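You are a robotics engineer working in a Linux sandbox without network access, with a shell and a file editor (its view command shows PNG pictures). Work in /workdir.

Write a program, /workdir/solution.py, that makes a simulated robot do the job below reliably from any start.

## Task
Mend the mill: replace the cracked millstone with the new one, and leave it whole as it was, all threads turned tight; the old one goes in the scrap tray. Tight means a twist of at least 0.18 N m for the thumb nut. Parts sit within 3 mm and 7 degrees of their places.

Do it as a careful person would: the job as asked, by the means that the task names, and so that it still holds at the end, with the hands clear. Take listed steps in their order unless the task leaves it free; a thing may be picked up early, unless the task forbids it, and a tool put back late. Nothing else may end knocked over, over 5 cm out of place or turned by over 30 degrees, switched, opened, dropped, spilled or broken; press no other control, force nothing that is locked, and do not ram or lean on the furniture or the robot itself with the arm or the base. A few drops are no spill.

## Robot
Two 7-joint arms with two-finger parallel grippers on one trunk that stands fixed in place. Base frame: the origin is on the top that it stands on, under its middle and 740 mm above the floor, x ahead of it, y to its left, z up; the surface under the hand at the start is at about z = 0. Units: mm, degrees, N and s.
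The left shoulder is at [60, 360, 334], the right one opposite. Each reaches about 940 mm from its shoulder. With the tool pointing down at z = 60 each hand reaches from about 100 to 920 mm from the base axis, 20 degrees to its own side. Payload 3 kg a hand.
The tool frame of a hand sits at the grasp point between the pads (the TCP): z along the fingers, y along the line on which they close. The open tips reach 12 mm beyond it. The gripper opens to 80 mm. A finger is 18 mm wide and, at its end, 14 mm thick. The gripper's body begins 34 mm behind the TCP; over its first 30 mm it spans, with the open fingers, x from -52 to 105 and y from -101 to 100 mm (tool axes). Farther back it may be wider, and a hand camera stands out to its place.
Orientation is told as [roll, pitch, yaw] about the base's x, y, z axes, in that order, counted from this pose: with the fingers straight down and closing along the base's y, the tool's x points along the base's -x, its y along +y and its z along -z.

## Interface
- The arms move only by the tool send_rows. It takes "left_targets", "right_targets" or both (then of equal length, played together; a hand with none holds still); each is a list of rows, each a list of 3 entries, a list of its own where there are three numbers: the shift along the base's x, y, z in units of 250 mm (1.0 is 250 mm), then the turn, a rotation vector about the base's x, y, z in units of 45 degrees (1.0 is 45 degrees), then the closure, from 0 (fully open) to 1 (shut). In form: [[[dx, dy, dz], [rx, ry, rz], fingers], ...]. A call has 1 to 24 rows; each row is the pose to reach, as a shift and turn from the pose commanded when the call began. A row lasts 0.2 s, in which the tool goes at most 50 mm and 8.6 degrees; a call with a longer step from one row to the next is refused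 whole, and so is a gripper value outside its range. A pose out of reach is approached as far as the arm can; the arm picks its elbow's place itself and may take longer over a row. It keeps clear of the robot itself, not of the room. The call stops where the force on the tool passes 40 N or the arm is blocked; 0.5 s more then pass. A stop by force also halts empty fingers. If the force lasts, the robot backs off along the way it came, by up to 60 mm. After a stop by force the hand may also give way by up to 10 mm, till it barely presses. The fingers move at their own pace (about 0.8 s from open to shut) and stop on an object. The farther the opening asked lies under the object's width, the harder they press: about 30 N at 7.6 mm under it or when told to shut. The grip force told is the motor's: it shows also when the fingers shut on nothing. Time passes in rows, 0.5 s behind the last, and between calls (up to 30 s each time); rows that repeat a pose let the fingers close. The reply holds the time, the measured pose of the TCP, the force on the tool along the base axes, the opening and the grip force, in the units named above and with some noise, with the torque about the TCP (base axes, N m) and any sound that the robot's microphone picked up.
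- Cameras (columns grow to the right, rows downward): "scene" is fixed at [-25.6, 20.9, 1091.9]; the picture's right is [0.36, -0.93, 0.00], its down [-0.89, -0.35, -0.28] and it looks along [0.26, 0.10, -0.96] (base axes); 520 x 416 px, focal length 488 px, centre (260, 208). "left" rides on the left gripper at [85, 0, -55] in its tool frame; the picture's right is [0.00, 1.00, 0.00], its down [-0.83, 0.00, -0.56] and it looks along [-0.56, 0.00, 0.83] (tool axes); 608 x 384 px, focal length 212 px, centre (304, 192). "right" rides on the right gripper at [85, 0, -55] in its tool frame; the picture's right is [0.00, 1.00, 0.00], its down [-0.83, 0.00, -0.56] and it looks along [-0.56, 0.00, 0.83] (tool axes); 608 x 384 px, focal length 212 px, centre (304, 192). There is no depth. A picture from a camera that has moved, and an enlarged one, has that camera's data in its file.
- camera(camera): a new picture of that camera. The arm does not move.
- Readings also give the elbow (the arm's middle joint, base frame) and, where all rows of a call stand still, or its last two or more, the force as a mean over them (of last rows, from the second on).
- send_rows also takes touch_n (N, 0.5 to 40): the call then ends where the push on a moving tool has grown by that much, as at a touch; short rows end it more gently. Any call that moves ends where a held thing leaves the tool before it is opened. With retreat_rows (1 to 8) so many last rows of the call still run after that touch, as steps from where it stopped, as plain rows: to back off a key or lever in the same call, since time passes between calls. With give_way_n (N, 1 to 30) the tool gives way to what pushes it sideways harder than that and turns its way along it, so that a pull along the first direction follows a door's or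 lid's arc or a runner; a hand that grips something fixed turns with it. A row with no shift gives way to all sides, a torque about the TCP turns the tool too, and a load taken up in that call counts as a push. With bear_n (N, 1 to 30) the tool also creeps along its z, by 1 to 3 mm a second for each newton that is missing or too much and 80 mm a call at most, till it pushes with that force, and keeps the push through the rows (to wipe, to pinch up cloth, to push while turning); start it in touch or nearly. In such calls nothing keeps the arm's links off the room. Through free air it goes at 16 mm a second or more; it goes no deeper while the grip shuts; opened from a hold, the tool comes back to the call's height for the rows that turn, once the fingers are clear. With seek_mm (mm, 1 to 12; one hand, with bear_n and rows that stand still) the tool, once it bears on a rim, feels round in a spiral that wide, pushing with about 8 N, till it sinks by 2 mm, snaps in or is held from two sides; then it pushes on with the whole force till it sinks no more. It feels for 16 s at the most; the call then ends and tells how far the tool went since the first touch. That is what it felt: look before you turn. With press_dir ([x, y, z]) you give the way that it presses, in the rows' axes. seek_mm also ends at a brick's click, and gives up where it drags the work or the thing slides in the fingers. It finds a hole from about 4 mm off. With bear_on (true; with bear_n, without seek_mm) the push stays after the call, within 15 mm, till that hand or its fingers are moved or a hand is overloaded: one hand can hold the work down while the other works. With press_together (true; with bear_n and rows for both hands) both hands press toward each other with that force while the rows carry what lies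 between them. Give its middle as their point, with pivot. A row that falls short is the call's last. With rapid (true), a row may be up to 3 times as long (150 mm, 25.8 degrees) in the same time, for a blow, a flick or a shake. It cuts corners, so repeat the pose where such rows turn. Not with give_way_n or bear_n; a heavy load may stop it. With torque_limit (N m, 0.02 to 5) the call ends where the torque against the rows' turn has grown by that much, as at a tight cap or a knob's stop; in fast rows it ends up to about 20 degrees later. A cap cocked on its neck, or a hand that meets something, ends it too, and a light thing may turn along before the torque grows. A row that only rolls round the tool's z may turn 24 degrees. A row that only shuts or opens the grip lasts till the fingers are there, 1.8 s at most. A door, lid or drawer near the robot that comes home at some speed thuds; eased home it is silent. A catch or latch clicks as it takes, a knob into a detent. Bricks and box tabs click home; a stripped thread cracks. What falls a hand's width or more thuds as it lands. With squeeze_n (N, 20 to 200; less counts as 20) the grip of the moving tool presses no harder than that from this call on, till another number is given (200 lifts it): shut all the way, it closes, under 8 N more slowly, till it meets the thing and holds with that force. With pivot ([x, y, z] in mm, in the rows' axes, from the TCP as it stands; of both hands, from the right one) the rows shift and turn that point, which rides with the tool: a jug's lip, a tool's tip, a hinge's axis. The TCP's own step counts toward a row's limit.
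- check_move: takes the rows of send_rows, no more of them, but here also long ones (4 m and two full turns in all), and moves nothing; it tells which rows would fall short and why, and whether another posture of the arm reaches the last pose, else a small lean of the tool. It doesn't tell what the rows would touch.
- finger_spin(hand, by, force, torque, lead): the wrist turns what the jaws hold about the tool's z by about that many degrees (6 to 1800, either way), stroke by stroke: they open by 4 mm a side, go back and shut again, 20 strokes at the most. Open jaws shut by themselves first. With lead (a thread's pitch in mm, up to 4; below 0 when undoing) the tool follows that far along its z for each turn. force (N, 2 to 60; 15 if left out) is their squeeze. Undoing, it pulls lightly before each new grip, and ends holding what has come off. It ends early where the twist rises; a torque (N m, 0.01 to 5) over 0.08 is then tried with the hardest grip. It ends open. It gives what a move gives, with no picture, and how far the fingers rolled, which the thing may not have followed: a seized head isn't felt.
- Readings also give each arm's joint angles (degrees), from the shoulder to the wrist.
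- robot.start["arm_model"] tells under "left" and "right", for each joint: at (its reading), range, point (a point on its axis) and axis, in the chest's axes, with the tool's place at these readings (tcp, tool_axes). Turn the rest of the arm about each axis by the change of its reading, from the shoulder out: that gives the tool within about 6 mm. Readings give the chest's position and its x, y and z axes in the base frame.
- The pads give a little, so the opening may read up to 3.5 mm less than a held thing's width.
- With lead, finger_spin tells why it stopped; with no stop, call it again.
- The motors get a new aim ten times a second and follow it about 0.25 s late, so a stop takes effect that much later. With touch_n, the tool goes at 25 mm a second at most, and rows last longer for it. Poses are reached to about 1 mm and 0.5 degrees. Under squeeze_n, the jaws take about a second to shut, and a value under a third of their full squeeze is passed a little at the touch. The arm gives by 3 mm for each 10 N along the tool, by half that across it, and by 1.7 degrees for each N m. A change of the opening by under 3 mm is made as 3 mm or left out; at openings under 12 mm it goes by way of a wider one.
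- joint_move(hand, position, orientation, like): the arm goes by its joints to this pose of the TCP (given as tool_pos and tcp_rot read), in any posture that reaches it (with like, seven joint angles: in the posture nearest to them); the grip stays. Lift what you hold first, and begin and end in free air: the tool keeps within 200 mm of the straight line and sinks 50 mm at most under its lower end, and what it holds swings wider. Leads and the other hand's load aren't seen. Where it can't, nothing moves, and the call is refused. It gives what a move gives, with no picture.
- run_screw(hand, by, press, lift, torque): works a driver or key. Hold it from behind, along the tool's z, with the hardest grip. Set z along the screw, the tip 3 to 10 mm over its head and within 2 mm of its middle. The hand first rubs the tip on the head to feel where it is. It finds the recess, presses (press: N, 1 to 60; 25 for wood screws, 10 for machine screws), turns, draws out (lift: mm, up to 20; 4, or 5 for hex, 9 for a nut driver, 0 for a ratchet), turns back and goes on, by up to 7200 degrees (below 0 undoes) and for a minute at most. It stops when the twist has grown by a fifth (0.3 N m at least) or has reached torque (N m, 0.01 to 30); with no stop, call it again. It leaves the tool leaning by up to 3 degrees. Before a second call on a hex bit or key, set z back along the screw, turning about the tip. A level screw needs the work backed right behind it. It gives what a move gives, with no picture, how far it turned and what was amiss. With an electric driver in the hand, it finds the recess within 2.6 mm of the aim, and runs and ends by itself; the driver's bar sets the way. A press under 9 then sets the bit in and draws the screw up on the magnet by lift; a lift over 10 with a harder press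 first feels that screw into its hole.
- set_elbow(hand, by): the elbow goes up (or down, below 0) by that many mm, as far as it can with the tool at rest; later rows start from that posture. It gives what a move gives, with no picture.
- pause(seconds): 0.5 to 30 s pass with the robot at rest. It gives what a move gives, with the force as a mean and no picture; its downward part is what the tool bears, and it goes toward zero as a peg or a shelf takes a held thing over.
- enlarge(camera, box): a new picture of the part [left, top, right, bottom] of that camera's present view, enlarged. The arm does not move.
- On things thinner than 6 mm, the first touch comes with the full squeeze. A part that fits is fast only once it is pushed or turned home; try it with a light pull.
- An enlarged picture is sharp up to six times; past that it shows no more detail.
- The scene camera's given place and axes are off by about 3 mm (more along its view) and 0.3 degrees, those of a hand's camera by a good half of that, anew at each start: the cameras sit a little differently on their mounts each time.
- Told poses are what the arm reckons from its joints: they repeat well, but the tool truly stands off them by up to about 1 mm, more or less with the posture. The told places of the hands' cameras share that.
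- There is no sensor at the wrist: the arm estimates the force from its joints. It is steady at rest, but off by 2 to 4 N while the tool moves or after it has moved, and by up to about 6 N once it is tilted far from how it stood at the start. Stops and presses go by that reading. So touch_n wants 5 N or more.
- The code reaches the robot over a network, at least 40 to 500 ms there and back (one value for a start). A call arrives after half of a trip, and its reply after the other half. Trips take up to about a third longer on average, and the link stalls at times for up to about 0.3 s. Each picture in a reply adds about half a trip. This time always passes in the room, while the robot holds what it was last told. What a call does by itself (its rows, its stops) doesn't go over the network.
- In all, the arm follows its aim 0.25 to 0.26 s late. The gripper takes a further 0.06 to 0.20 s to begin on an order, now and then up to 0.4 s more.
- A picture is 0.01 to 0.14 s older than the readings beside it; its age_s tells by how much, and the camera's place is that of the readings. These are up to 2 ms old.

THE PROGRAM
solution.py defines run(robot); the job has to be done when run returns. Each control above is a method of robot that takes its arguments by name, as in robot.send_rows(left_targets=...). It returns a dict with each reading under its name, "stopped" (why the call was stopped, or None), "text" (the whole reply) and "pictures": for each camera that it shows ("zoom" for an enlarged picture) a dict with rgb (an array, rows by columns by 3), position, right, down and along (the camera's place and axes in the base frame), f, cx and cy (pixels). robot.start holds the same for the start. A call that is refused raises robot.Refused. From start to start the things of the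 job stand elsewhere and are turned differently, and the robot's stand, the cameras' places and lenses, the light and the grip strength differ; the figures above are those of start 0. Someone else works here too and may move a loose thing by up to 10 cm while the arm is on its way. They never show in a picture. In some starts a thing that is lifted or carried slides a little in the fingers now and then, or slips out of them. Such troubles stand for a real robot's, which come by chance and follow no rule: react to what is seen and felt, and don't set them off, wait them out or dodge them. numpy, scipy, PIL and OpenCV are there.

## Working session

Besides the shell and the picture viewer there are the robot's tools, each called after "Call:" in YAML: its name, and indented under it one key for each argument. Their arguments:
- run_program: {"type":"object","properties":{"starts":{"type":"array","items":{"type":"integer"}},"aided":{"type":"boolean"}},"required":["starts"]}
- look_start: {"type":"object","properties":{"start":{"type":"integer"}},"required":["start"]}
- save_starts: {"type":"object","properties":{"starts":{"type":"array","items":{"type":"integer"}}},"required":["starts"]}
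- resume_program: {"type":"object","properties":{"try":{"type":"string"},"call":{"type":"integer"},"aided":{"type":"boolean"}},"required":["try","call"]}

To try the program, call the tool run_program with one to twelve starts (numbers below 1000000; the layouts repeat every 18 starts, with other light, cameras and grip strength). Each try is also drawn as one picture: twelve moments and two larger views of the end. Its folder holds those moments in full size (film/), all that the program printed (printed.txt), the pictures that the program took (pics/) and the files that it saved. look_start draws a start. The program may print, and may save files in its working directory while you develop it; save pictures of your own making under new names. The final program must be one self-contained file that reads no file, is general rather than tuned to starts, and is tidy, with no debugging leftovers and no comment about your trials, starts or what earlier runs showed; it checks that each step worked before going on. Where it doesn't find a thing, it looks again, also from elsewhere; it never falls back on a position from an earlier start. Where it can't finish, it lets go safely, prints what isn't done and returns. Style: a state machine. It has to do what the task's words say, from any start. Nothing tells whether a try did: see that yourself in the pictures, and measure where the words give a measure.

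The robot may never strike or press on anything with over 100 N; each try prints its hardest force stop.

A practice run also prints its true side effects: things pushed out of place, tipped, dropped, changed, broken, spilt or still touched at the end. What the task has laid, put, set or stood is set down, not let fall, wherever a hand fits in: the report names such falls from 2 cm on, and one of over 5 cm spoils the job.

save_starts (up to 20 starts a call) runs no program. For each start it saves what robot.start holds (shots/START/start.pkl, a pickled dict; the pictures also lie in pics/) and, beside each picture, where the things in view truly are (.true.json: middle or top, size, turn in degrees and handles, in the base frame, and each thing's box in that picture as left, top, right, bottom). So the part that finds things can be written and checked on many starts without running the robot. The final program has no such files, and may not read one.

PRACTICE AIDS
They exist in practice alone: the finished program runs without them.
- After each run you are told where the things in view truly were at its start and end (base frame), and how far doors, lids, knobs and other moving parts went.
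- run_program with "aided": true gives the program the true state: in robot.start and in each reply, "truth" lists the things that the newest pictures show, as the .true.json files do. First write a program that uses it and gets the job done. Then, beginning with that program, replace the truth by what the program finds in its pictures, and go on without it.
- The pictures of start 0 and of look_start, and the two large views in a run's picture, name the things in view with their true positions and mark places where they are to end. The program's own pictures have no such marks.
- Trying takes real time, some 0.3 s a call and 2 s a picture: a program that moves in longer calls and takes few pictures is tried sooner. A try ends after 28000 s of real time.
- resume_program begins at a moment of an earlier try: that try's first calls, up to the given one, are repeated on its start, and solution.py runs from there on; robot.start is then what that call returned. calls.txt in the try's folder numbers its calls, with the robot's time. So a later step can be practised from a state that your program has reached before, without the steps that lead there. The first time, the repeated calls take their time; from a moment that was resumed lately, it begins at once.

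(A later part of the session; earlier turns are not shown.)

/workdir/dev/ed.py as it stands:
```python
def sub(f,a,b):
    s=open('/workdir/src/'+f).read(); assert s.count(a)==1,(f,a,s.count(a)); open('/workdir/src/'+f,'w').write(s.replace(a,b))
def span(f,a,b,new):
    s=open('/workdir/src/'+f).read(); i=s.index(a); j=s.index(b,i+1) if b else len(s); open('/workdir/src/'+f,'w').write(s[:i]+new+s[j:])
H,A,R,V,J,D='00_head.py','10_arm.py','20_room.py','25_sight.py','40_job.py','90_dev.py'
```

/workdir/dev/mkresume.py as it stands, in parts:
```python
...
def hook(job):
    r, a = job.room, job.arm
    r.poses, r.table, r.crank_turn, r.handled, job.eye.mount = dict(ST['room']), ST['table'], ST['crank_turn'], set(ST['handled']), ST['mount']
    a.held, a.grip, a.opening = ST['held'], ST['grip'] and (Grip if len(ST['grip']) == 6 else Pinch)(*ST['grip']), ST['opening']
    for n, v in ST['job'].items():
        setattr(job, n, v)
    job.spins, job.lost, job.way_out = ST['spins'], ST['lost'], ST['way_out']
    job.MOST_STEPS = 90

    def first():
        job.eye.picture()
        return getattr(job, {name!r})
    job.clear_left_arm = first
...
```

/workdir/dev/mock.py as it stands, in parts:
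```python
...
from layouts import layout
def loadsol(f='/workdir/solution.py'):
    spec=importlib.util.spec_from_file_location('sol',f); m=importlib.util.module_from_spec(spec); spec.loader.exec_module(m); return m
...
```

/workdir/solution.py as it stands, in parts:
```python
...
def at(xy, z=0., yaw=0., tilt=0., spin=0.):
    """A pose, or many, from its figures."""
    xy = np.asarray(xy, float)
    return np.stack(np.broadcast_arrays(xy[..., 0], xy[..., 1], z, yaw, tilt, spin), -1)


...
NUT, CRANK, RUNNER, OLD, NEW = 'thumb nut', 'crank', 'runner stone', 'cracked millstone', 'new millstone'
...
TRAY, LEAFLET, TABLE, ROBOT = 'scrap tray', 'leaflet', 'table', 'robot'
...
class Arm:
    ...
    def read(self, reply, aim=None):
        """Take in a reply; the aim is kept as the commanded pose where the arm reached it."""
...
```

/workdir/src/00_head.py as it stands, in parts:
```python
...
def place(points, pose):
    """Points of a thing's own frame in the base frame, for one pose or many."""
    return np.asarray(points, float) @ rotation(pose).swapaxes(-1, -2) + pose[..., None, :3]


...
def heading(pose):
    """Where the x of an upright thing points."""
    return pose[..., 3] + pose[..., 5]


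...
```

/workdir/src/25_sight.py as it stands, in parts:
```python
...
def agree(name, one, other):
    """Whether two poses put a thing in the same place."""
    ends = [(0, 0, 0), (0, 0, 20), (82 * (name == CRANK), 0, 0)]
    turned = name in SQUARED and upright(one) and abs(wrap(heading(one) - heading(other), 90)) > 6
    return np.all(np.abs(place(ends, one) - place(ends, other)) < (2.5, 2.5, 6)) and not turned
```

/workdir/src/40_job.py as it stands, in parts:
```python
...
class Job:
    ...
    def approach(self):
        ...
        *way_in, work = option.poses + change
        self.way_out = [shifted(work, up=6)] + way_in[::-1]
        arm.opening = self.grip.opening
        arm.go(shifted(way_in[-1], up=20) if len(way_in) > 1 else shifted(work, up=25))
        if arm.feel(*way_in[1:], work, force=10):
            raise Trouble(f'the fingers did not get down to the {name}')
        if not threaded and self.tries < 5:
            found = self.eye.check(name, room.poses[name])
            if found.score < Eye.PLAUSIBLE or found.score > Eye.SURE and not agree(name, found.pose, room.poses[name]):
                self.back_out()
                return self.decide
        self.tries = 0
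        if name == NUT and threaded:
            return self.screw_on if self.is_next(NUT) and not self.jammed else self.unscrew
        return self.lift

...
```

```bash
cd /workdir; awk '{t=substr($0,2,6)+0; if (t>=218 && t<=272) print}' runs/059_start204/log.txt | cut -c1-190; echo; awk '{t=substr($0,2,6)+0; if (t>=335 && t<=404) print}' runs/059_start211/log.txt | cut -c1-190
```

```text
[ 218.9 c131 p 21]    check cracked millstone 0.62 [ 271.5 -109.9    4.  -133.6    0.    -1.7] ERR [-0.5  1.1 -0. ] yaw -2.2 truetilt 0 0.2s
[ 218.9 c131 p 21] APPROACH new millstone fitting
[ 218.9 c131 p 21]    travel of 58 (7,) None 0.1s
[ 223.9 c133 p 21]    travel of 348 (7,) cost 5 [286.5 280.8  17.5  30.   20.    0. ] Grip 0.4s
[ 223.9 c134 p 22]    check new millstone 0.62 [284.3 279.6  -0.    3.5   0.    0.7] ERR [-0.7  0.6 -0. ] yaw 0.2 truetilt 0 0.2s
[ 227.3 c137 p 23]    check new millstone 0.30 [283.5 279.1  -0.    4.2  -0.   13.9] ERR [-1.5  0.1 -0. ] yaw 14.1 truetilt 0 0.2s
[ 229.1 c138 p 23] APPROACH new millstone 
[ 229.1 c138 p 23]    travel of 58 (7,) None 0.1s
[ 232.0 c140 p 23]    travel of 348 (7,) cost 4 [285.5 280.3  17.5  30.   20.    0. ] Grip 0.4s
[ 232.0 c141 p 24]    check new millstone 0.63 [284.1 279.5  -0.    4.2   0.    0.1] ERR [-0.9  0.5 -0. ] yaw 0.3 truetilt 0 0.2s
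[ 235.3 c144 p 25]    check new millstone 0.34 [283.7 279.3  -0.    4.3  -0.   14. ] ERR [-1.3  0.3 -0. ] yaw 14.3 truetilt 0 0.2s
[ 237.2 c145 p 25] APPROACH new millstone 
[ 237.2 c145 p 25]    travel of 58 (7,) None 0.1s
[ 240.4 c147 p 25]    travel of 348 (7,) cost 10 [284.8 280.6  17.5  60.   20.    0. ] Grip 0.4s
[ 240.4 c148 p 26]    check new millstone 0.64 [284.  279.4  -0.    4.3   0.   -1.1] ERR [-1.   0.4 -0. ] yaw -0.8 truetilt 0 0.2s
[ 243.9 c151 p 27]    check new millstone 0.30 [283.2 278.4  -0.    3.2  -0.   31.4] ERR [-1.8 -0.6 -0. ] yaw 30.5 truetilt 0 0.2s
[ 245.8 c152 p 27] APPROACH new millstone 
[ 245.8 c152 p 27]    travel of 58 (7,) None 0.1s
[ 253.8 c155 p 27]    travel of 348 (7,) cost 40 [285.3 280.5  17.3 220.  -25.    0. ] Grip 0.5s
[ 253.8 c156 p 28]    check new millstone 0.49 [284.1 278.6  -0.    3.2   0.   26.8] ERR [-0.9 -0.4 -0. ] yaw 26.0 truetilt 0 0.2s
[ 253.8 c157 p 29]    check new millstone 0.49 [284.2 278.7  -0.   30.    0.   -0.4] ERR [-0.8 -0.3 -0. ] yaw 25.6 truetilt 0 0.2s
[ 257.6 c160 p 30]    check new millstone 0.53 [283.9 278.6  -0.   29.6   0.   30.3] ERR [-1.1 -0.4 -0. ] yaw -34.1 truetilt 0 0.2s
[ 259.4 c161 p 30] APPROACH new millstone 
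[ 259.4 c161 p 30]    travel of 58 (7,) None 0.1s
[ 262.7 c163 p 30]    travel of 348 (7,) cost 34 [284.8 280.3  17.3 250.  -25.    0. ] Grip 0.4s
[ 262.7 c164 p 31]    check new millstone 0.58 [284.3 278.6  -0.   29.6  -0.  -28.1] ERR [-0.7 -0.4 -0. ] yaw -2.5 truetilt 0 0.2s
[ 262.7 c165 p 32]    check new millstone 0.56 [284.3 278.7  -0.    1.5  -0.   -0.2] ERR [-0.7 -0.3 -0. ] yaw -2.7 truetilt 0 0.2s
[ 266.5 c167 p 32] LIFT new millstone 
[ 271.1 c171 p 33]    in_fingers new millstone 0.52 [ -1.7  -0.   17.3 111.3 -25.   58. ] -> [ -3.7   0.2  17.  111.9 -25.4  58. ] ERR [-1.  -2.3 -0.4] yaw -1.9 truetilt 0 0.2s
[ 271.1 c171 p 33] SET_ASIDE new millstone 

[ 335.9 c189 p 39]    check runner stone 0.65 [ 253.4   28.5   80.3 -135.3    0.    -1.8] ERR [-0.6  0.5 -0.2] yaw -1.2 truetilt 0 0.3s
[ 335.9 c189 p 39] APPROACH crank fitting
[ 339.4 c191 p 39]    travel of 10 (7,) cost 49 [ 305.6 -133.1   14.5   62.8    0.     0. ] Grip 0.1s
[ 339.4 c192 p 40]    check crank 0.05 [ 299.6 -123.2    0.   254.2   -0.     0. ] ERR [17.1 78.5  0. ] yaw 9.2 truetilt 0 0.3s
[ 339.4 c193 p 41]    sweep crank [0.01, 0.0, 0.0] [252.   22.2 117.1 312.8  32.2   5.6] ERR [-30.5 223.8 117.1] yaw 73.4 truetilt 0 0.6s
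[ 339.4 c193 p 41]    sweep crank [0.07, 0.05, 0.05, 0.04, 0.04, 0.04, 0.02, 0.02, 0.01, 0.01, 0.0, 0.0, 0.0, 0.0, 0.0, 0.0] [ 280.9 -200.9   13.2   -5.9  168.7  189.3] ERR [-1.6  0.7 13.2] 
[ 339.4 c193 p 41]    sweep crank [0.04, 0.03, 0.02, 0.01, 0.01, 0.0, 0.0, 0.0, 0.0, 0.0, 0.0, 0.0, 0.0, 0.0, 0.0, 0.0] [ 397.2 -147.4  100.4  123.5  117.5   -2.3] ERR [114.7  54.2 100.4] ya
[ 339.4 c193 p 41]    sweep crank [0.06, 0.03, 0.03, 0.01, 0.01, 0.0, 0.0, 0.0, 0.0, 0.0, 0.0, 0.0, 0.0, 0.0, 0.0, 0.0] [ 146.5 -139.7   -0.    78.7    0.     0. ] ERR [-136.    61.9   -0. ]
[ 339.4 c193 p 41]    hunt crank 0.00 [ 305.6 -133.1   -0.   242.8   -0.     0. ] ERR [23.1 68.6 -0. ] yaw -2.2 truetilt 0 16.4s
[ 339.4 c194 p 42]    check crank 0.06 [ 315.2 -129.3    0.   242.5   -0.    -0. ] ERR [32.7 72.3  0. ] yaw -2.5 truetilt 0 0.2s
[ 339.4 c195 p 43]    sweep crank [0.0, 0.0, 0.0] [253.7  23.9 117.3 311.2  32.3   5.6] ERR [-28.8 225.5 117.3] yaw 71.8 truetilt 0 0.7s
[ 339.4 c195 p 43]    sweep crank [0.07, 0.06, 0.05, 0.05, 0.04, 0.04, 0.03, 0.02, 0.01, 0.0, 0.0, 0.0, 0.0, 0.0, 0.0, 0.0] [ 280.9 -201.    13.2   -6.6  168.4  188.6] ERR [-1.6  0.7 13.2] y
[ 339.4 c195 p 43]    sweep crank [0.05, 0.05, 0.03, 0.02, 0.02, 0.01, 0.0, 0.0, 0.0, 0.0, 0.0, 0.0, 0.0, 0.0, 0.0, 0.0] [ 397.8 -146.7  101.1  123.3  117.5   -3. ] ERR [115.3  55.  101.1] y
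[ 339.4 c195 p 43]    sweep crank [0.06, 0.04, 0.03, 0.02, 0.01, 0.01, 0.0, 0.0, 0.0, 0.0, 0.0, 0.0, 0.0, 0.0, 0.0, 0.0] [ 146.3 -139.8   -0.    78.4    0.     0. ] ERR [-136.2   61.8   -0. 
[ 339.4 c195 p 43]    hunt crank 0.00 [ 305.6 -133.1   -0.   242.8   -0.     0. ] ERR [23.1 68.6 -0. ] yaw -2.2 truetilt 0 16.5s
[ 339.4 c195 p 43] SEARCH crank fitting
[ 377.9 c197 p 43]    travel of 115 () cost -2 [ 334.9 -105.9  250.    42.8   34.     0. ] NoneType 0.2s
[ 377.9 c198 p 44]    sweep crank [0.04, 0.03, 0.02, 0.01, 0.01, 0.01, 0.01] [253.3  26.  127.8 307.7   1.9   0. ] ERR [-29.1 227.7 127.8] yaw 62.7 truetilt 0 1.4s
[ 377.9 c198 p 44]    sweep crank [0.62, 0.07, 0.0, 0.0, 0.0, 0.0, 0.0, 0.0, 0.0, 0.0, 0.0, 0.0, 0.0, 0.0, 0.0, 0.0] [ 281.5 -200.8   -0.   244.4   -0.     0. ] ERR [-1.   0.8 -0. ] yaw -0.6
[ 377.9 c199 p 45]    sweep crank [0.6, 0.45, 0.17, 0.13, 0.09, 0.07, 0.06, 0.06, 0.05, 0.04, 0.04, 0.04, 0.03, 0.02, 0.0, 0.0, 0.0, 0.0, 0.0, 0.0] [ 281.4 -200.8   -0.   244.2   -0.     0. 
[ 377.9 c199 p 45]    identify crank 0.60 [ 281.4 -200.8   -0.   244.2   -0.     0. ] ERR [-1.1  0.9 -0. ] yaw -0.8 truetilt 0 4.9s
[ 377.9 c199 p 45]    hunt crank 0.60 [ 281.4 -200.8   -0.   244.2   -0.     0. ] ERR [-1.1  0.9 -0. ] yaw -0.8 truetilt 0 11.3s
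[ 377.9 c199 p 45] APPROACH crank fitting
[ 377.9 c199 p 45]    travel of 10 (7,) None 0.0s
[ 394.9 c201 p 45]    elbow gap 269 [ 150.2 -286.1  639.2] [ 34.2   6.3   7.  155.5 -14.6  52.9  -6.3]
[ 394.9 c201 p 45]    travel of 682 (7,) cost 43 [ 282.5 -198.8   15.5   60.    35.     0. ] Grip 0.7s
[ 394.9 c202 p 46]    check crank 0.61 [ 281.6 -201.2   -0.   244.2   -0.    -0. ] ERR [-0.8  0.4 -0. ] yaw -0.8 truetilt 0 0.2s
[ 399.4 c205 p 47]    check crank 0.56 [ 281.6 -201.2   -0.   244.2    0.     0. ] ERR [-0.9  0.5 -0. ] yaw -0.8 truetilt 0 0.2s
[ 399.4 c205 p 47] LIFT crank 
[ 403.8 c208 p 48]    in_fingers crank 0.67 [   2.3    0.    15.5 -175.8   35.    30. ] -> [   2.1   -0.4   16.4 -175.8   35.7   30. ] ERR [-0.3  0.5 -0.9] yaw -0.7 truetilt 0 0.2s
[ 403.8 c208 p 48] SET_ASIDE crank 
```

```bash
cd /workdir; cat src/25_sight.py
```

```text
# ---------------------------------------------------------------- Sight

# What a camera can see of a thing, in the thing's own frame: points on its edges with the
# way that these run, and points on its faces with their colours.
Marks = namedtuple('Marks', 'points runs faces colours')
Found = namedtuple('Found', 'pose score')


def best_of(finds):
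    return max(finds, key=lambda found: found.score)


def around(guess):
    return lambda offset: shifted(guess, *offset.T)


def rays(points, eye):
    """Points along the lines of sight from each point to the eye."""
    far = length(eye - points)[:, None]
    return points[:, None] + (eye - points)[:, None] * np.minimum(np.geomspace(1, 300, 45) / far, 0.8)[..., None]


def thinned(marks, eye, spacing):
    """The marks without those edge marks that fall on one another, as they do where a face is seen edge-on."""
    sights = (marks.points - eye) / length(marks.points - eye)[:, None]
    keep = ~np.tril(length(sights[:, None] - sights) * length(eye) < 0.35 * spacing, -1).any(1)
    return marks._replace(points=marks.points[keep], runs=marks.runs[keep])


class View:
    """A picture from a hand's camera, with the maps that shapes are matched against."""

    def __init__(self, picture, arm, mount):
        self.told = np.array(picture['position']), np.array([picture[axis] for axis in ('right', 'down', 'along')])
        self.f, self.centre = picture['f'], np.array([picture['cx'], picture['cy']]) - 0.5
        self.turned = arm.turned
        self.load = arm.held and (arm.held, arm.grip.part_pose(arm.pose))
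        self.remount(mount)
        red, green, blue = np.moveaxis(np.log(picture['rgb'].astype(np.float32) + 8), -1, 0)
        self.tone = np.dstack([(red + green + blue) / 3, red - green, green - blue])
        self.likeness = self.sort_colours()
        self.open = self.beside_fingers(arm)
        self.contrasts = {}

    def remount(self, mount):
        """Correct the camera's place by a shift and a turn, given in the frame of the hand's pose."""
        self.position = self.told[0] + self.turned @ mount[:3]
        self.axes = Rotation.from_rotvec(self.turned @ mount[3:], degrees=True).apply(self.told[1])

    def sort_colours(self):
        """How much each pixel is like each colour, going by how it differs from wood as bright as it."""
        light, warm, yellow = np.moveaxis(cv2.GaussianBlur(self.tone, (0, 0), 0.8), -1, 0)
        redder = warm - 0.33 * yellow - 0.06
        yellower = yellow + 0.5 * (np.maximum(light, 4.2) - 4.85) - 0.42
        wood = ramp(np.abs(yellower), 0.22, 0.12) * ramp(np.abs(redder), 0.1, 0.06)
        green, pale = ramp(redder, -0.08, -0.2), ramp(yellower, -0.06, -0.2)
        return np.array([wood, green, ramp(yellower, 0.06, 0.25), pale * (1 - green) * ramp(redder, 0.03, -0.02),
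                         pale * (1 - green) * ramp(light, 4.6, 4.1), pale * ramp(redder, -0.03, 0.02),
                         ramp(redder, 0.06, 0.15), 1 - wood])

    def beside_fingers(self, arm):
        """The mask of the pixels that the hand leaves free."""
        mask = np.zeros(self.tone.shape[:2], np.uint8)
        mask[3:-3, 3:-3] = 1
        around = rotation(at((0, 0), 0, *grid(range(0, 360, 30), range(15, 180, 30)).T))[..., 2]
        for *centre, radius in finger_spheres(arm.width):
            ball = self.project(place(centre + radius * around, arm.pose))
            cv2.fillConvexPoly(mask, cv2.convexHull(ball.astype(np.int32)), 0)
        return mask

    def project(self, points):
        seen = (points - self.position) @ self.axes.T
        return self.centre + self.f * seen[..., :2] / np.maximum(seen[..., 2:], 1)

    def scale(self, point):
        """Pixels to the mm at a point."""
        return self.f / max(20, (point - self.position) @ self.axes[2])

    def index(self, pixels):
        column, row = np.moveaxis(np.clip(pixels + 0.5, 0, np.array(self.open.shape[::-1]) - 1).astype(int), -1, 0)
        return row, column

    def shows(self, points):
        return self.open[self.index(self.project(points))] > 0

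    def like(self, colours, points):
        """How much the picture is of these colours at the points."""
        return self.likeness[(colours - WOOD, *self.index(self.project(points)))]

    def busy(self, points):
        """Whether the picture shows something other than wood close to the points."""
        wood = ndimage.minimum_filter(self.likeness[0], 2 * int(20 * self.f / self.position[2]) + 1)
        return self.shows(points) & (wood[self.index(self.project(points))] < 0.4)

    def project_edges(self, marks, poses):
        """Where the edges lie in the picture, and their normals there."""
        pixels = self.project(place(marks.points, poses))
        run = self.project(place(marks.points + 0.1 * marks.runs, poses)) - pixels
        return pixels, run[..., ::-1] * (1, -1) / (length(run)[..., None] + 1e-9)

    def contrast(self, blur, pixels, normals):
        """The squared colour contrast across and along edges with these normals."""
        blur = 1.3 ** np.clip(round(np.log(blur) / np.log(1.3)), 0, 10)
        if blur not in self.contrasts:
            image = cv2.GaussianBlur(self.tone * np.float32([1, 2, 1.5]), (0, 0), blur) * np.float32(2.5 * blur)
            gy, gx = np.gradient(image, axis=(0, 1))
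            self.contrasts[blur] = np.dstack([(gx * gx).sum(-1), (gx * gy).sum(-1), (gy * gy).sum(-1)])
        xx, xy, yy = np.moveaxis(cv2.remap(self.contrasts[blur], pixels.astype(np.float32), None, cv2.INTER_LINEAR), -1, 0)
        nx, ny = np.moveaxis(normals, -1, 0)
        across = xx * nx * nx + 2 * xy * nx * ny + yy * ny * ny
        return across, xx + yy - across

    def support(self, marks, poses, tolerance):
        """For each pose and edge mark: how far the picture bears it out, whether it shows it, and its normal there."""
        pixels, normals = self.project_edges(marks, poses)
        across, along = self.contrast(tolerance * self.scale(poses[:, :3].mean(0)), pixels, normals)
        shown = self.open[self.index(pixels)]
        return shown * (across - along) / (across + along + 0.04), shown, normals

    def evidence(self, marks, poses, tolerance):
        """For each pose: how many edge and face marks the picture bears out, and how many it shows."""
        borne_out, edges, _ = self.support(marks, poses, tolerance)
        spots = self.index(self.project(place(marks.faces, poses)))
        faces, alike = self.open[spots], self.likeness[(marks.colours - WOOD, *spots)]
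        return np.array([borne_out.sum(1), edges.sum(1), (faces * alike).sum(1), faces.sum(1)])

    def spread(self, marks, pose, tolerance):
        """How evenly the edges that are borne out run in all directions: 0 where they form one straight line, up to 1."""
        borne_out, _, normals = (values[0] for values in self.support(marks, pose[None], tolerance))
        least, most = np.linalg.eigvalsh((normals.T * borne_out) @ normals)
        return least / max(most, 1)


def rate(sightings, poses, tolerance):
    """How well the pictures agree with each pose: near 0 for chance, up to 1."""
    scores = []
    for some in np.array_split(poses, len(poses) // 2000 + 1):
        edges, edge_count, faces, face_count = sum(view.evidence(marks, some, tolerance) for view, marks in sightings)
        doubt = 15 + 0.05 * sum(len(marks.points) for _, marks in sightings)
        scores.append(edges / (edge_count + doubt) * (0.5 + 0.5 * faces / (face_count + 2)))
    return np.concatenate(scores)


def snap(sightings, unpack, start, slack, reaches):
    """Draw the edges of a shape onto those of the pictures.

    unpack turns the figures that are sought into a pose; slack is how far each of them is
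    likely to be from 0; reaches are the mm within which edges are sought, round by round.
    """
    figures, steps = np.array(start, float), np.linspace(-1, 1, 31)
    for reach in reaches:
        pose, matches = unpack(figures), []
        for view, marks in sightings:
            pixels, normals = view.project_edges(marks, pose)
            scale = view.scale(place(marks.points, pose).mean(0))
            trials = pixels[:, None] + max(reach * scale, 2) * steps[:, None] * normals[:, None]
            across, along = view.contrast(reach * scale / 5, trials, normals[:, None])
            strength = np.sqrt(np.maximum(across - along, 0))
            best = np.arange(len(pixels)), np.argmax(strength * (1 - 0.5 * steps ** 2), 1)
            weights = strength[best] / (strength[best] + 0.25) * (np.abs(steps[best[1]]) < 1) / max(0.2 * reach * scale, 0.4)
            matches.append((view, marks.points, trials[best], normals * weights[:, None]))

        def misses(trial):
            pose = unpack(trial)
            gaps = np.concatenate([np.sum((view.project(place(points, pose)) - targets) * normals, 1)
                                   for view, points, targets, normals in matches])
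            return np.append(np.sign(gaps) * np.sqrt(np.log1p(gaps ** 2)), 2 * trial / slack)

        figures = optimize.least_squares(misses, figures, max_nfev=8, x_scale=slack).x
    return figures


class Matcher:
    """Fits the shapes of the things to views."""

    def __init__(self, room):
        self.room = room

    def marks(self, name, pose, eye, shown=lambda lines: True):
        """The marks that the thing does not hide from the eye itself, and that pass the test shown."""
        shape = SHAPES[name]

        def visible(points, notes):
            lines = rays(place(points, pose), eye)
            keep = (shape.distance(local(lines, pose)).min(1) > -0.15) & shown(lines)
            return points[keep], notes[keep]

        marks = Marks(*visible(*shape.edges(local(eye, pose))), *visible(shape.faces, shape.colours))
        return thinned(marks, local(eye, pose), shape.spacing) if name in PARTS else marks

    def outline(self, name, pose):
        """The marks that a thing shows from above."""
        return self.marks(name, pose, pose[:3] + (0, 0, 2e3))

    def sightings(self, name, views, pose):
        """For each view that shows the thing, the marks that nothing else hides."""
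        def shown(lines):
            clear = self.room.distance(lines, [name], 8) - np.minimum(8, length(lines - lines[:, :1]) / 25)
            if view.load and view.load[0] != name:
                clear = np.minimum(clear, SHAPES[view.load[0]].distance(local(lines, view.load[1])) - 2)
            return (clear.min(1) > -0.5) & view.shows(lines[:, 0])

        found = []
        for view in views:
            marks = self.marks(name, pose, view.position, shown)
            if len(marks.points) > 8:
                found.append((view, marks))
        return found

    def doubted(self, name, view, found):
        """A find, marked down for edges of known things that it ought to hide, and that the view shows away from its own."""
        shape, against = SHAPES[name], 0
        own = view.project(place(self.marks(name, found.pose, view.position).points, found.pose))
        for other, pose in self.room.poses.items():
            if other != name and apart(pose, found.pose) < SHAPES[other].radius + 150:
                for _, marks in self.sightings(other, [view], pose):
                    points = place(marks.points, pose)
                    hidden = shape.distance(local(rays(points, view.position), found.pose)).min(1) < 1
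                    hidden &= length(view.project(points)[:, None] - own).min(1) > 2 * view.scale(found.pose[:3])
                    if hidden.any():
                        marks = marks._replace(points=marks.points[hidden], runs=marks.runs[hidden])
                        against += max(0, view.evidence(marks, pose[None], 1)[0, 0]) * SHAPES[other].spacing / shape.spacing
        return found._replace(score=found.score - against / (15 + len(self.outline(name, found.pose).points)))

    def unexplained(self, name, view):
        """The view with the edges of all other known things masked out."""
        rest = copy.copy(view)
        rest.open = view.open.copy()
        for other, pose in self.room.poses.items():
            for _, marks in self.sightings(other, [view] * (other != name), pose):
                ends = [view.project(place(marks.points + side * SHAPES[other].spacing * marks.runs, pose))
                        for side in (-0.5, 0.5)]
                cv2.polylines(rest.open, np.stack(ends, 1).astype(np.int32), False, 0, int(4 * view.scale(pose[:3])) + 1)
        return rest

    def spin(self, name, views, pose, tolerance):
        """How far a thing that is mostly round is spun from the pose, going by its other edges."""
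        marks, half = self.outline(name, pose), (PARTS[name].period if name in PARTS else 360) / 2
        keyed = np.abs(np.sum(marks.points * marks.runs, 1)) > 0.15 * length(marks.points[:, :2])
        keyed &= np.abs(marks.runs[:, 2]) < 0.1
        if not keyed.any():
            return 0
        marks, spins = marks._replace(points=marks.points[keyed], runs=marks.runs[keyed]), np.arange(-half, half, 3)
        return spins[np.argmax(rate([(view, marks) for view in views], shifted(pose, spin=spins), tolerance))]

    def by_feed_holes(self, views, pose):
        """The runner's pose, spun by as many quarter turns as its feed holes clearly call for."""
        def shown(lines):
            return SHAPES[RUNNER].distance(local(lines, pose)).min(1) > 0

        poses, support = shifted(pose, spin=np.arange(0, 360, 90)), np.array([6., 0, 0, 0])
        for view, k in itertools.product(views, range(4)):
            marks = self.marks(FEED_HOLES, poses[k], view.position, shown)
            if len(marks.points):
                support[k] += view.evidence(marks, shifted(poses[k], *grid(*[(-0.7, 0, 0.7)] * 2).T), 0.5)[0].max()
        return poses[np.argmax(support)]

    def track(self, name, views, unpack, offsets, slack, step):
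        """Choose among offsets, which unpack turns into poses, and draw the best onto the edges."""
        offset = np.zeros(6)
        for reaches in ((), (1.5 * step, step), (0.7 * step, 0.5 * step)):
            if reaches and slack[5] >= 45:
                offset[5] += self.spin(name, views, unpack(offset), 0.4 * reaches[0])
            sightings = self.sightings(name, views, unpack(offset))
            if not sightings:
                return Found(unpack(offset), 0)
            if reaches:
                offset = snap(sightings, unpack, offset, np.maximum(slack, 0.01), reaches)
            else:
                offset += offsets[np.argmax(rate(sightings, unpack(offsets), 0.6 * step))]
        pose = unpack(offset)
        spread = max(view.spread(marks, pose, 0.25 * step) for view, marks in sightings) if name in PARTS else 1
        return Found(pose, rate(sightings, pose[None], 0.25 * step)[0] * ramp(spread, 0.03, 0.15))

    def settle(self, name, views, guess):
        """Track a thing that lies about where and how it is thought to."""
        step, tilted = SHAPES[name].spacing / 2 + 0.5, not upright(guess)
        propped = tilted
        if name in PARTS and not tilted and not self.room.threaded(guess) and guess[[2, 4]].any():
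            guess = at(guess, guess[2], heading(guess))
            laid = SHAPES[name].laid_on(self.room.relief([name, *self.room.stack()]), guess[None])
            guess, propped = (laid[0], False) if len(laid) else (guess, guess[2] > 1)
        shifts, rises, leans = step * np.arange(-5, 6), [0], np.arange(-1, 2) * 8 if tilted else [0]
        turns = np.arange(-4, 5) * min(4, 500 / SHAPES[name].radius) if tilted or name not in ROUND else np.zeros(1)
        spin = 60 if name in SQUARED else 10 * tilted * (name == CRANK)
        slack = [20, 20, 3 * propped, 20 * turns.any(), 6 * tilted, spin]
        if self.room.threaded(guess) and not tilted:
            step, shifts, rises = 1.5, (-1.5, 0, 1.5), np.arange(-9, 9.1, 1.5)
            slack = [1, 1, 6, slack[3], 2 * (name == CRANK), spin]
        pose, score = self.track(name, views, around(guess), grid(shifts, shifts, rises, turns, leans, [0]), slack, step)
        if name == RUNNER and upright(pose):
            pose = self.by_feed_holes(views, pose)
        return Found(pose, score if name not in PARTS or self.room.possible(name, pose) else score / 2)

    def vetted(self, name, views, found):
        """A find, marked down where much of a part is out of view, or where its telltale colour is lacking."""
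        pose, score = found
        if name in PARTS:
            score *= ramp(np.any([view.shows(place(SHAPES[name].hull, pose)) for view in views], 0).mean(), 0.1, 0.8)
        if name in TELLTALES:
            colour = TELLTALES[name]
            shares = [share for view, marks in self.sightings(name, views, pose)
                      for share in view.like(colour, place(marks.faces[marks.colours == colour], pose))]
            score *= 1 if sum(shares) > 0.15 * len(shares) + 1 else 0.4
        return Found(pose, score)

    def in_fingers(self, name, views, grip, hand):
        """Track a held part, which may have slid or swung between the pads."""
        def unpack(offset):
            return Grip(*np.add(grip, offset).T).part_pose(hand)

        shifts, leans = np.arange(-10, 10.1, 1.25), np.arange(-24, 25, 4)
        return self.track(name, views, unpack, grid(shifts, [0], shifts, [0], leans, [0]), [2, 0.5, 6, 3, 3, 0], 1.25)

    def sweep(self, name, views, groups, count=5, turn=45):
        """Try groups of poses, each of one tilt and spin, and settle the likeliest that differ in place or by a turn."""
        shape, scores, best = SHAPES[name], [], []
        groups = [poses for poses in groups if len(poses)]
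        if not groups:
            return []
        masked = [self.unexplained(name, view) for view in views] if name in self.room.handled else views
        for poses in groups:
            marks = Marks(*(part[::len(part) // 60 + 1] for part in self.outline(name, poses[0])))
            sightings = [(view, marks) for view in (views if self.room.threaded(poses[0]) else masked)]
            scores.append(rate(sightings, poses, shape.spacing / 2 + 1))
        poses, scores = np.vstack(groups), np.concatenate(scores)
        centres = shape.centre(poses)
        while len(best) < count and scores.max() > 0:
            k = np.argmax(scores)
            close = apart(centres, centres[k]) < min(shape.radius / 2, 45)
            scores[close & (np.abs(wrap(poses - poses[k])[:, 3:]).max(1) < turn)] = 0
            best.append(self.vetted(name, views, self.settle(name, views, poses[k])))
        return sorted(best, key=lambda found: -found.score)

    def spots(self, name, views, middle=None, reach=np.inf):
        """The places within reach of a middle that lie open to the views, with something other than bare table there."""
        room, step = self.room, SHAPES[name].spacing + 2
        spots = at(grid(np.arange(-60, 900, step), np.arange(-800, 800, step)), 15)[:, :3]
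        spots = spots[(room.inside(spots) > -15) & (middle is None or apart(spots, middle) < reach)]
        tops, wanted = spots + room.relief()(spots)[:, None] * (0, 0, 1), np.zeros(len(spots), bool)
        for view in views:
            busy = view.busy(tops) & ~wanted
            wanted[busy] = room.distance(rays(tops[busy], view.position)[:, 20::2], reach=0).min(1) > 0
        return spots[wanted]

    def lying(self, name, spots, stances, relief=None):
        """For each stance, the poses in which the thing may rest at the spots: on a relief, or else on table or pan."""
        shape = SHAPES[name]
        spots = at(spots, PAN_FLOOR * (apart(spots, self.room.poses[MILL]) < 66) if name in PARTS else 0)
        for tilt, spin in stances:
            yaws = np.arange(0, 180 if name == TRAY else 360, np.clip(1000 / shape.radius, 5, 20))
            group = []
            for yaw in [0] if name in ROUND and tilt % 180 == 0 else yaws:
                poses = shape.resting(shape.centred(at((0, 0), 0, yaw, tilt, spin))) + spots
                group.append(shape.laid_on(relief, poses) if relief else poses)
            yield np.vstack(group)

    def ways_to_lie(self, name, spots):
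        """Rounds of groups of poses: on the spindle, on the table and, if it may have fallen, on or between other things."""
        room, gaps = self.room, self.room.distance(spots)
        if name not in room.handled:
            return [self.hanging(name), self.lying(name, spots[gaps > 8], [(0, 0)])]
        stances, near = [(0, 0), *PARTS[name].fallen], gaps < SHAPES[name].radius
        by_things = spots[(near | (room.relief()(spots) > 0)) & (apart(spots, room.poses[MILL]) > 15)]
        return [self.hanging(name), self.lying(name, spots[~near], stances),
                self.lying(name, by_things, [*stances, *PARTS[name].leaning], room.relief()),
                self.lying(name, by_things, stances)]

    def identify(self, name, view, guess):
        """Tell from a close view how a thing lies that seems to be at about a pose."""
        shape, finds = SHAPES[name], [self.vetted(name, [view], self.settle(name, [view], guess))]
        if name in self.room.handled:
            spots = self.spots(name, [view], shape.centre(guess), 0.7 * shape.radius)
            finds += self.sweep(name, [view], itertools.chain(*self.ways_to_lie(name, spots)), 20, 25)[:4]
        return best_of(self.doubted(name, view, found) for found in finds)

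    def hanging(self, name):
        """Groups of poses in which a part may sit or hang on the spindle, above what is there."""
        if name not in PARTS or any(PARTS[other].seat >= PARTS[name].seat for other in self.room.stack()):
            return
        heights = np.arange(PARTS[name].seat - 1, SPINDLE_TOP - 2, 3)
        for tilt in (0,) if name in (NUT, RUNNER) else (0, 12, 22):
            yaws = range(0, 360, 6) if name == CRANK else range(0, 360, 30) if tilt else [0]
            yield at(self.room.poses[MILL]) + grid((-2, 0, 2), (-2, 0, 2), heights, yaws, [tilt], [0])

    def table(self, views):
        """The pose of the table, by its edges; it takes clear evidence to put its middle far from the mill."""
        marks, found = Marks(*(part[::4] for part in self.outline(TABLE, np.zeros(6)))), []
        for shifts in (np.arange(-60, 61, 20), np.arange(-480, 481, 30)):
            poses = [at(self.room.poses[MILL][:2] + grid(shifts, shifts), yaw=yaw) for yaw in range(0, 180, 3)]
            support = [sum(view.evidence(marks, some, 15)[0] for view in views) for some in poses]
            found.append(self.settle(TABLE, views, np.vstack(poses)[np.argmax(support)]))
        near, far = found
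        return far if far.score > near.score + 0.12 else near

    def pushed_mill(self, views):
        """The pose of the mill, which may have been shifted and turned a good way."""
        pose = self.settle(MILL, views, self.room.poses[MILL]).pose
        poses = shifted(pose, turn=np.arange(-30, 31, 2))
        return poses[np.argmax(rate(self.sightings(MILL, views, pose), poses, 1.5))]

    def calibrate(self, views):
        """Fit the mill's pose and the mount of the camera to close views from several sides."""
        mill, sightings = self.room.poses[MILL], []
        for name in [MILL] + [name for name in self.room.stack() if name != CRANK]:
            pose = self.room.poses[name]
            for view, marks in self.sightings(name, views, pose):
                points, ahead = (local(place(points, pose), mill) for points in (marks.points, marks.points + marks.runs))
                sightings.append((view, marks._replace(points=points, runs=ahead - points)))

        def unpack(figures):
            for view in views:
                view.remount(figures[3:])
            return mill + at(figures, yaw=figures[2])

        figures = snap(sightings, unpack, np.zeros(9), np.array([10, 10, 10, 2, 2, 2, 0.2, 0.2, 0.2]), (4, 3, 2, 1.5, 1, 1))
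        return unpack(figures), figures[3:]


class Eye:
    """The camera on one hand."""

    PLAUSIBLE, SURE, PLAIN = 0.15, 0.27, 0.42
    ASPECT = 608 / 384

    def __init__(self, robot, arm, matcher):
        self.robot, self.arm, self.matcher = robot, arm, matcher
        self.mount = np.zeros(6)
        self.whole = self.taken_at = None

    def picture(self):
        picture = self.robot.camera(camera=self.arm.hand)['pictures'][self.arm.hand]
        self.whole, self.taken_at = View(picture, self.arm, self.mount), self.arm.pose
        return self.whole

    def zoom(self, name, pose, margin=18):
        """An enlarged picture of a thing; the box is aimed by way of the last whole picture."""
        points = place(local(place(SHAPES[name].hull, pose), self.arm.pose), self.taken_at)
        size, pixels = np.array(self.whole.open.shape[::-1]), self.whole.project(points)
        low, high = np.clip([pixels.min(0), pixels.max(0)], 0, size)
        half = np.max((high - low) / 2 / (self.ASPECT, 1)) + margin * self.whole.scale(points.mean(0))
        half = np.clip(half, size[1] / 12, size[1] / 2) * np.array([self.ASPECT, 1])
        middle = np.clip((low + high) / 2, half, size - half)
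        box = [int(round(side)) for side in (*(middle - half), *(middle + half))]
        return View(self.robot.enlarge(camera=self.arm.hand, box=box)['pictures']['zoom'], self.arm, self.mount)

    def check(self, name, guess):
        """Look closely at a thing that is thought to lie about so."""
        view = self.zoom(name, guess)
        return self.matcher.doubted(name, view, self.matcher.settle(name, [view], guess))

    def check_grip(self):
        """The grip as the camera shows it, or None where the part is not where it should be."""
        name, grip, hand = self.arm.held, self.arm.grip, self.arm.pose
        found = self.matcher.in_fingers(name, [self.zoom(name, grip.part_pose(hand), 10)], grip, hand)
        if found.score < self.SURE:
            return None
        seen = Grip.of(hand, found.pose, grip.width)
        return seen._replace(aside=0, spin=grip.spin + wrap(seen.spin - grip.spin) * (name != RUNNER))

    def hunt(self, name, views, middle=None, reach=np.inf):
        """Seek a thing in whole views, and look closely at the likeliest places."""
        matcher, shape, best, seen = self.matcher, SHAPES[name], Found(middle, 0), []
        handled = name in matcher.room.handled
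        for groups in matcher.ways_to_lie(name, matcher.spots(name, views, middle, reach)):
            for pose, score in matcher.sweep(name, views, groups, *((16, 360) if handled else (6, 45)))[:3]:
                centre = shape.centre(pose)
                if score > self.PLAUSIBLE and not any(length(centre - other) < shape.radius / 2 for other in seen):
                    seen += [centre] * handled
                    view = self.zoom(name, pose, 18 + handled * shape.radius / 3)
                    best = best_of([best, matcher.identify(name, view, pose)])
                if best.score > self.PLAIN:
                    return best
        return best

    def find(self, name, pose):
        """Where a thing that lay at this pose is at rest, by two pictures that agree; or None."""
        misses, enough = 0, self.PLAIN
        for _ in range(8):
            found = self.check(name, pose)
            if found.score < enough:
                other, enough = self.hunt(name, [self.picture()], pose, 150), self.SURE
                if other.score > found.score + 0.04 * (found.score > self.SURE):
                    found = other
            if found.score < self.SURE:
                misses += 1
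                if misses == 2:
                    break
            elif agree(name, found.pose, pose):
                return found.pose
            else:
                pose = found.pose
        return None


def agree(name, one, other):
    """Whether two poses put a thing in the same place."""
    ends = [(0, 0, 0), (0, 0, 20), (82 * (name == CRANK), 0, 0)]
    turned = name in SQUARED and upright(one) and abs(wrap(heading(one) - heading(other), 90)) > 6
    return np.all(np.abs(place(ends, one) - place(ends, other)) < (2.5, 2.5, 6)) and not turned
```

```bash
cd /workdir; PYTHONPATH=dev python - <<'E'
from ed import *
sub(V,'''def agree(name, one, other):
    """Whether two poses put a thing in the same place."""''','''def agree(name, one, other, turn=6):
    """Whether two poses put a thing in the same place, and its square within a turn."""''')
sub(V,"heading(other), 90)) > 6","heading(other), 90)) > turn")
sub(J,"not agree(name, found.pose, room.poses[name]):","not agree(name, found.pose, room.poses[name], 45):")
E
awk 'length>125 {print FILENAME": "$0}' src/[0-4]0_*.py src/25_sight.py; grep -n "APPROACH runner" runs/054_start185/log.txt | head -2; cat src/resume.py
```

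```text
src/30_aided.py:                         grip=arm.grip and tuple(arm.grip), truth=self.now, mounted=list(self.room.mounted), time=reply.get('time')))
src/30_aided.py:             if c and old and not (arm.held and NAMES[arm.held] == t['name']) and t['name'] not in self.carried and np.abs(np.subtract(c, old)).max() > 3:
46:[ 170.3 c 85 p 14] APPROACH runner stone fitting
82:[ 248.3 c139 p 30] APPROACH runner stone fitting
ARM_MODEL = {'left': {'at': [15.76, 14.46, 3.24, 92.77, -0.85, 72.76, 19.23], 'range': [[-164.0, 164.0], [-99.0, 99.0], [-164.0, 164.0], [6.0, 174.0], [-164.0, 164.0], [-33.0, 179.0], [-209.0, 119.0]], 'point': [[60.0, 360.0, 0.0], [60.0, 360.0, 0.0], [136.0, 338.6, 306.0], [211.5, 312.4, 285.4], [581.4, 185.2, 250.7], [581.4, 185.2, 250.7], [664.6, 156.3, 143.7]], 'axis': [[0.0, 0.0, -1.0], [0.2716, 0.9624, 0.0], [-0.2404, 0.0678, -0.9683], [0.3239, 0.946, -0.0141], [-0.9024, 0.3134, 0.2958], [0.3281, 0.9446, 0.0001], [-0.0006, 0.0001, 1.0]], 'slides': [False, False, False, False, False, False, False], 'tcp': [664.7, 156.3, 43.7], 'tool_axes': [[-1.0, -0.0013, -0.0006], [-0.0013, 1.0, -0.0001], [0.0006, -0.0001, -1.0]]}, 'right': {'at': [3.83, -52.63, -2.92, 155.76, -2.47, 76.94, 2.46], 'range': [[-164.0, 164.0], [-99.0, 99.0], [-164.0, 164.0], [6.0, 174.0], [-164.0, 164.0], [-33.0, 179.0], [-209.0, 119.0]], 'point': [[60.0, -360.0, 0.0], [60.0, -360.0, 0.0], [-190.6, -376.8, 191.8], [-140.4, -377.6, 257.3], [252.0, -363.2, 250.2], [252.0, -363.2, 250.2], [339.8, -359.4, 143.0]], 'axis': [[0.0, 0.0, 1.0], [-0.0668, 0.9978, 0.0], [-0.793, -0.0531, 0.607], [-0.0359, 0.9985, 0.0404], [0.9727, 0.0441, -0.2276], [-0.0457, 0.999, -0.0015], [-0.0016, -0.0016, -1.0]], 'slides': [False, False, False, False, False, False, False], 'tcp': [339.6, -359.5, 43.0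], 'tool_axes': [[-1.0, -0.0028, 0.0016], [-0.0028, 1.0, -0.0016], [-0.0016, -0.0016, -1.0]]}}
CHEST = [0.0, 0.0, 334.1]


def patch(robot):
    robot.start.setdefault('arm_model', ARM_MODEL)
    robot.start.setdefault('chest position', CHEST)
```

```bash
cd /workdir/dev; python mkresume.py 054_start185 85 decide; python - <<'E'
s=open('/workdir/solution.py').read()
s=s.replace("    job.MOST_STEPS = 90\n","    job.MOST_STEPS = 90\n    job.lost = {CRANK: at(r.poses[TRAY], 60, *r.poses.pop(CRANK)[3:])}\n")
open('/workdir/solution.py','w').write(s)
E
```

```text
decide 85 {'part': 'crank', 'fitting': np.True_, 'studied': True, 'tight': False} ['mill', 'cracked millstone', 'runner stone', 'leaflet', 'scrap tray', 'new millstone', 'thumb nut', 'crank'] []
```

Call:
resume_program:
  try: "053_start185"
  call: 85
  aided: true

```text
start 185: the program ran to its end; ended at 739 s after 286 calls; force stops 0; side effects: none; picture: runs/060_start185/film.png
truly, at the start (base frame, mm): new millstone middle [291.0, 219.0, 8.0], turned -81.0 degrees; runner stone middle [360.0, 0.0, 107.0], turned -90.0 degrees; mill crank middle [360.0, -39.0, 142.0], turned -90.0 degrees; thumb nut middle [360.0, 0.0, 145.0], turned -90.0 degrees; cracked millstone middle [360.0, 0.0, 72.0], turned -90.0 degrees; scrap tray top [374.0, -234.0, 4.0], turned -72.0 degrees; leaflet middle [570.0, 282.0, 133.0], turned -93.0 degrees; scrap tray middle [374.0, -234.0, 15.0], turned -72.0 degrees
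truly, at the end (base frame, mm): new millstone middle [360.0, 0.0, 72.0], turned -92.0 degrees; runner stone middle [360.0, 0.0, 106.0], turned -90.0 degrees; mill crank middle [360.0, -38.0, 142.0], turned -91.0 degrees; thumb nut middle [360.0, 0.0, 145.0], turned -136.0 degrees; cracked millstone middle [376.0, -238.0, 12.0], turned -122.0 degrees; scrap tray top [376.0, -237.0, 4.0], turned -72.0 degrees; scrap tray middle [376.0, -237.0, 15.0], turned -72.0 degrees; poppy seed mill middle [348.0, 0.0, 75.0], turned -90.0 degrees
done True t=738 pics 79 gap 421 ['529:lift:the thumb nut slipped out of th']
```

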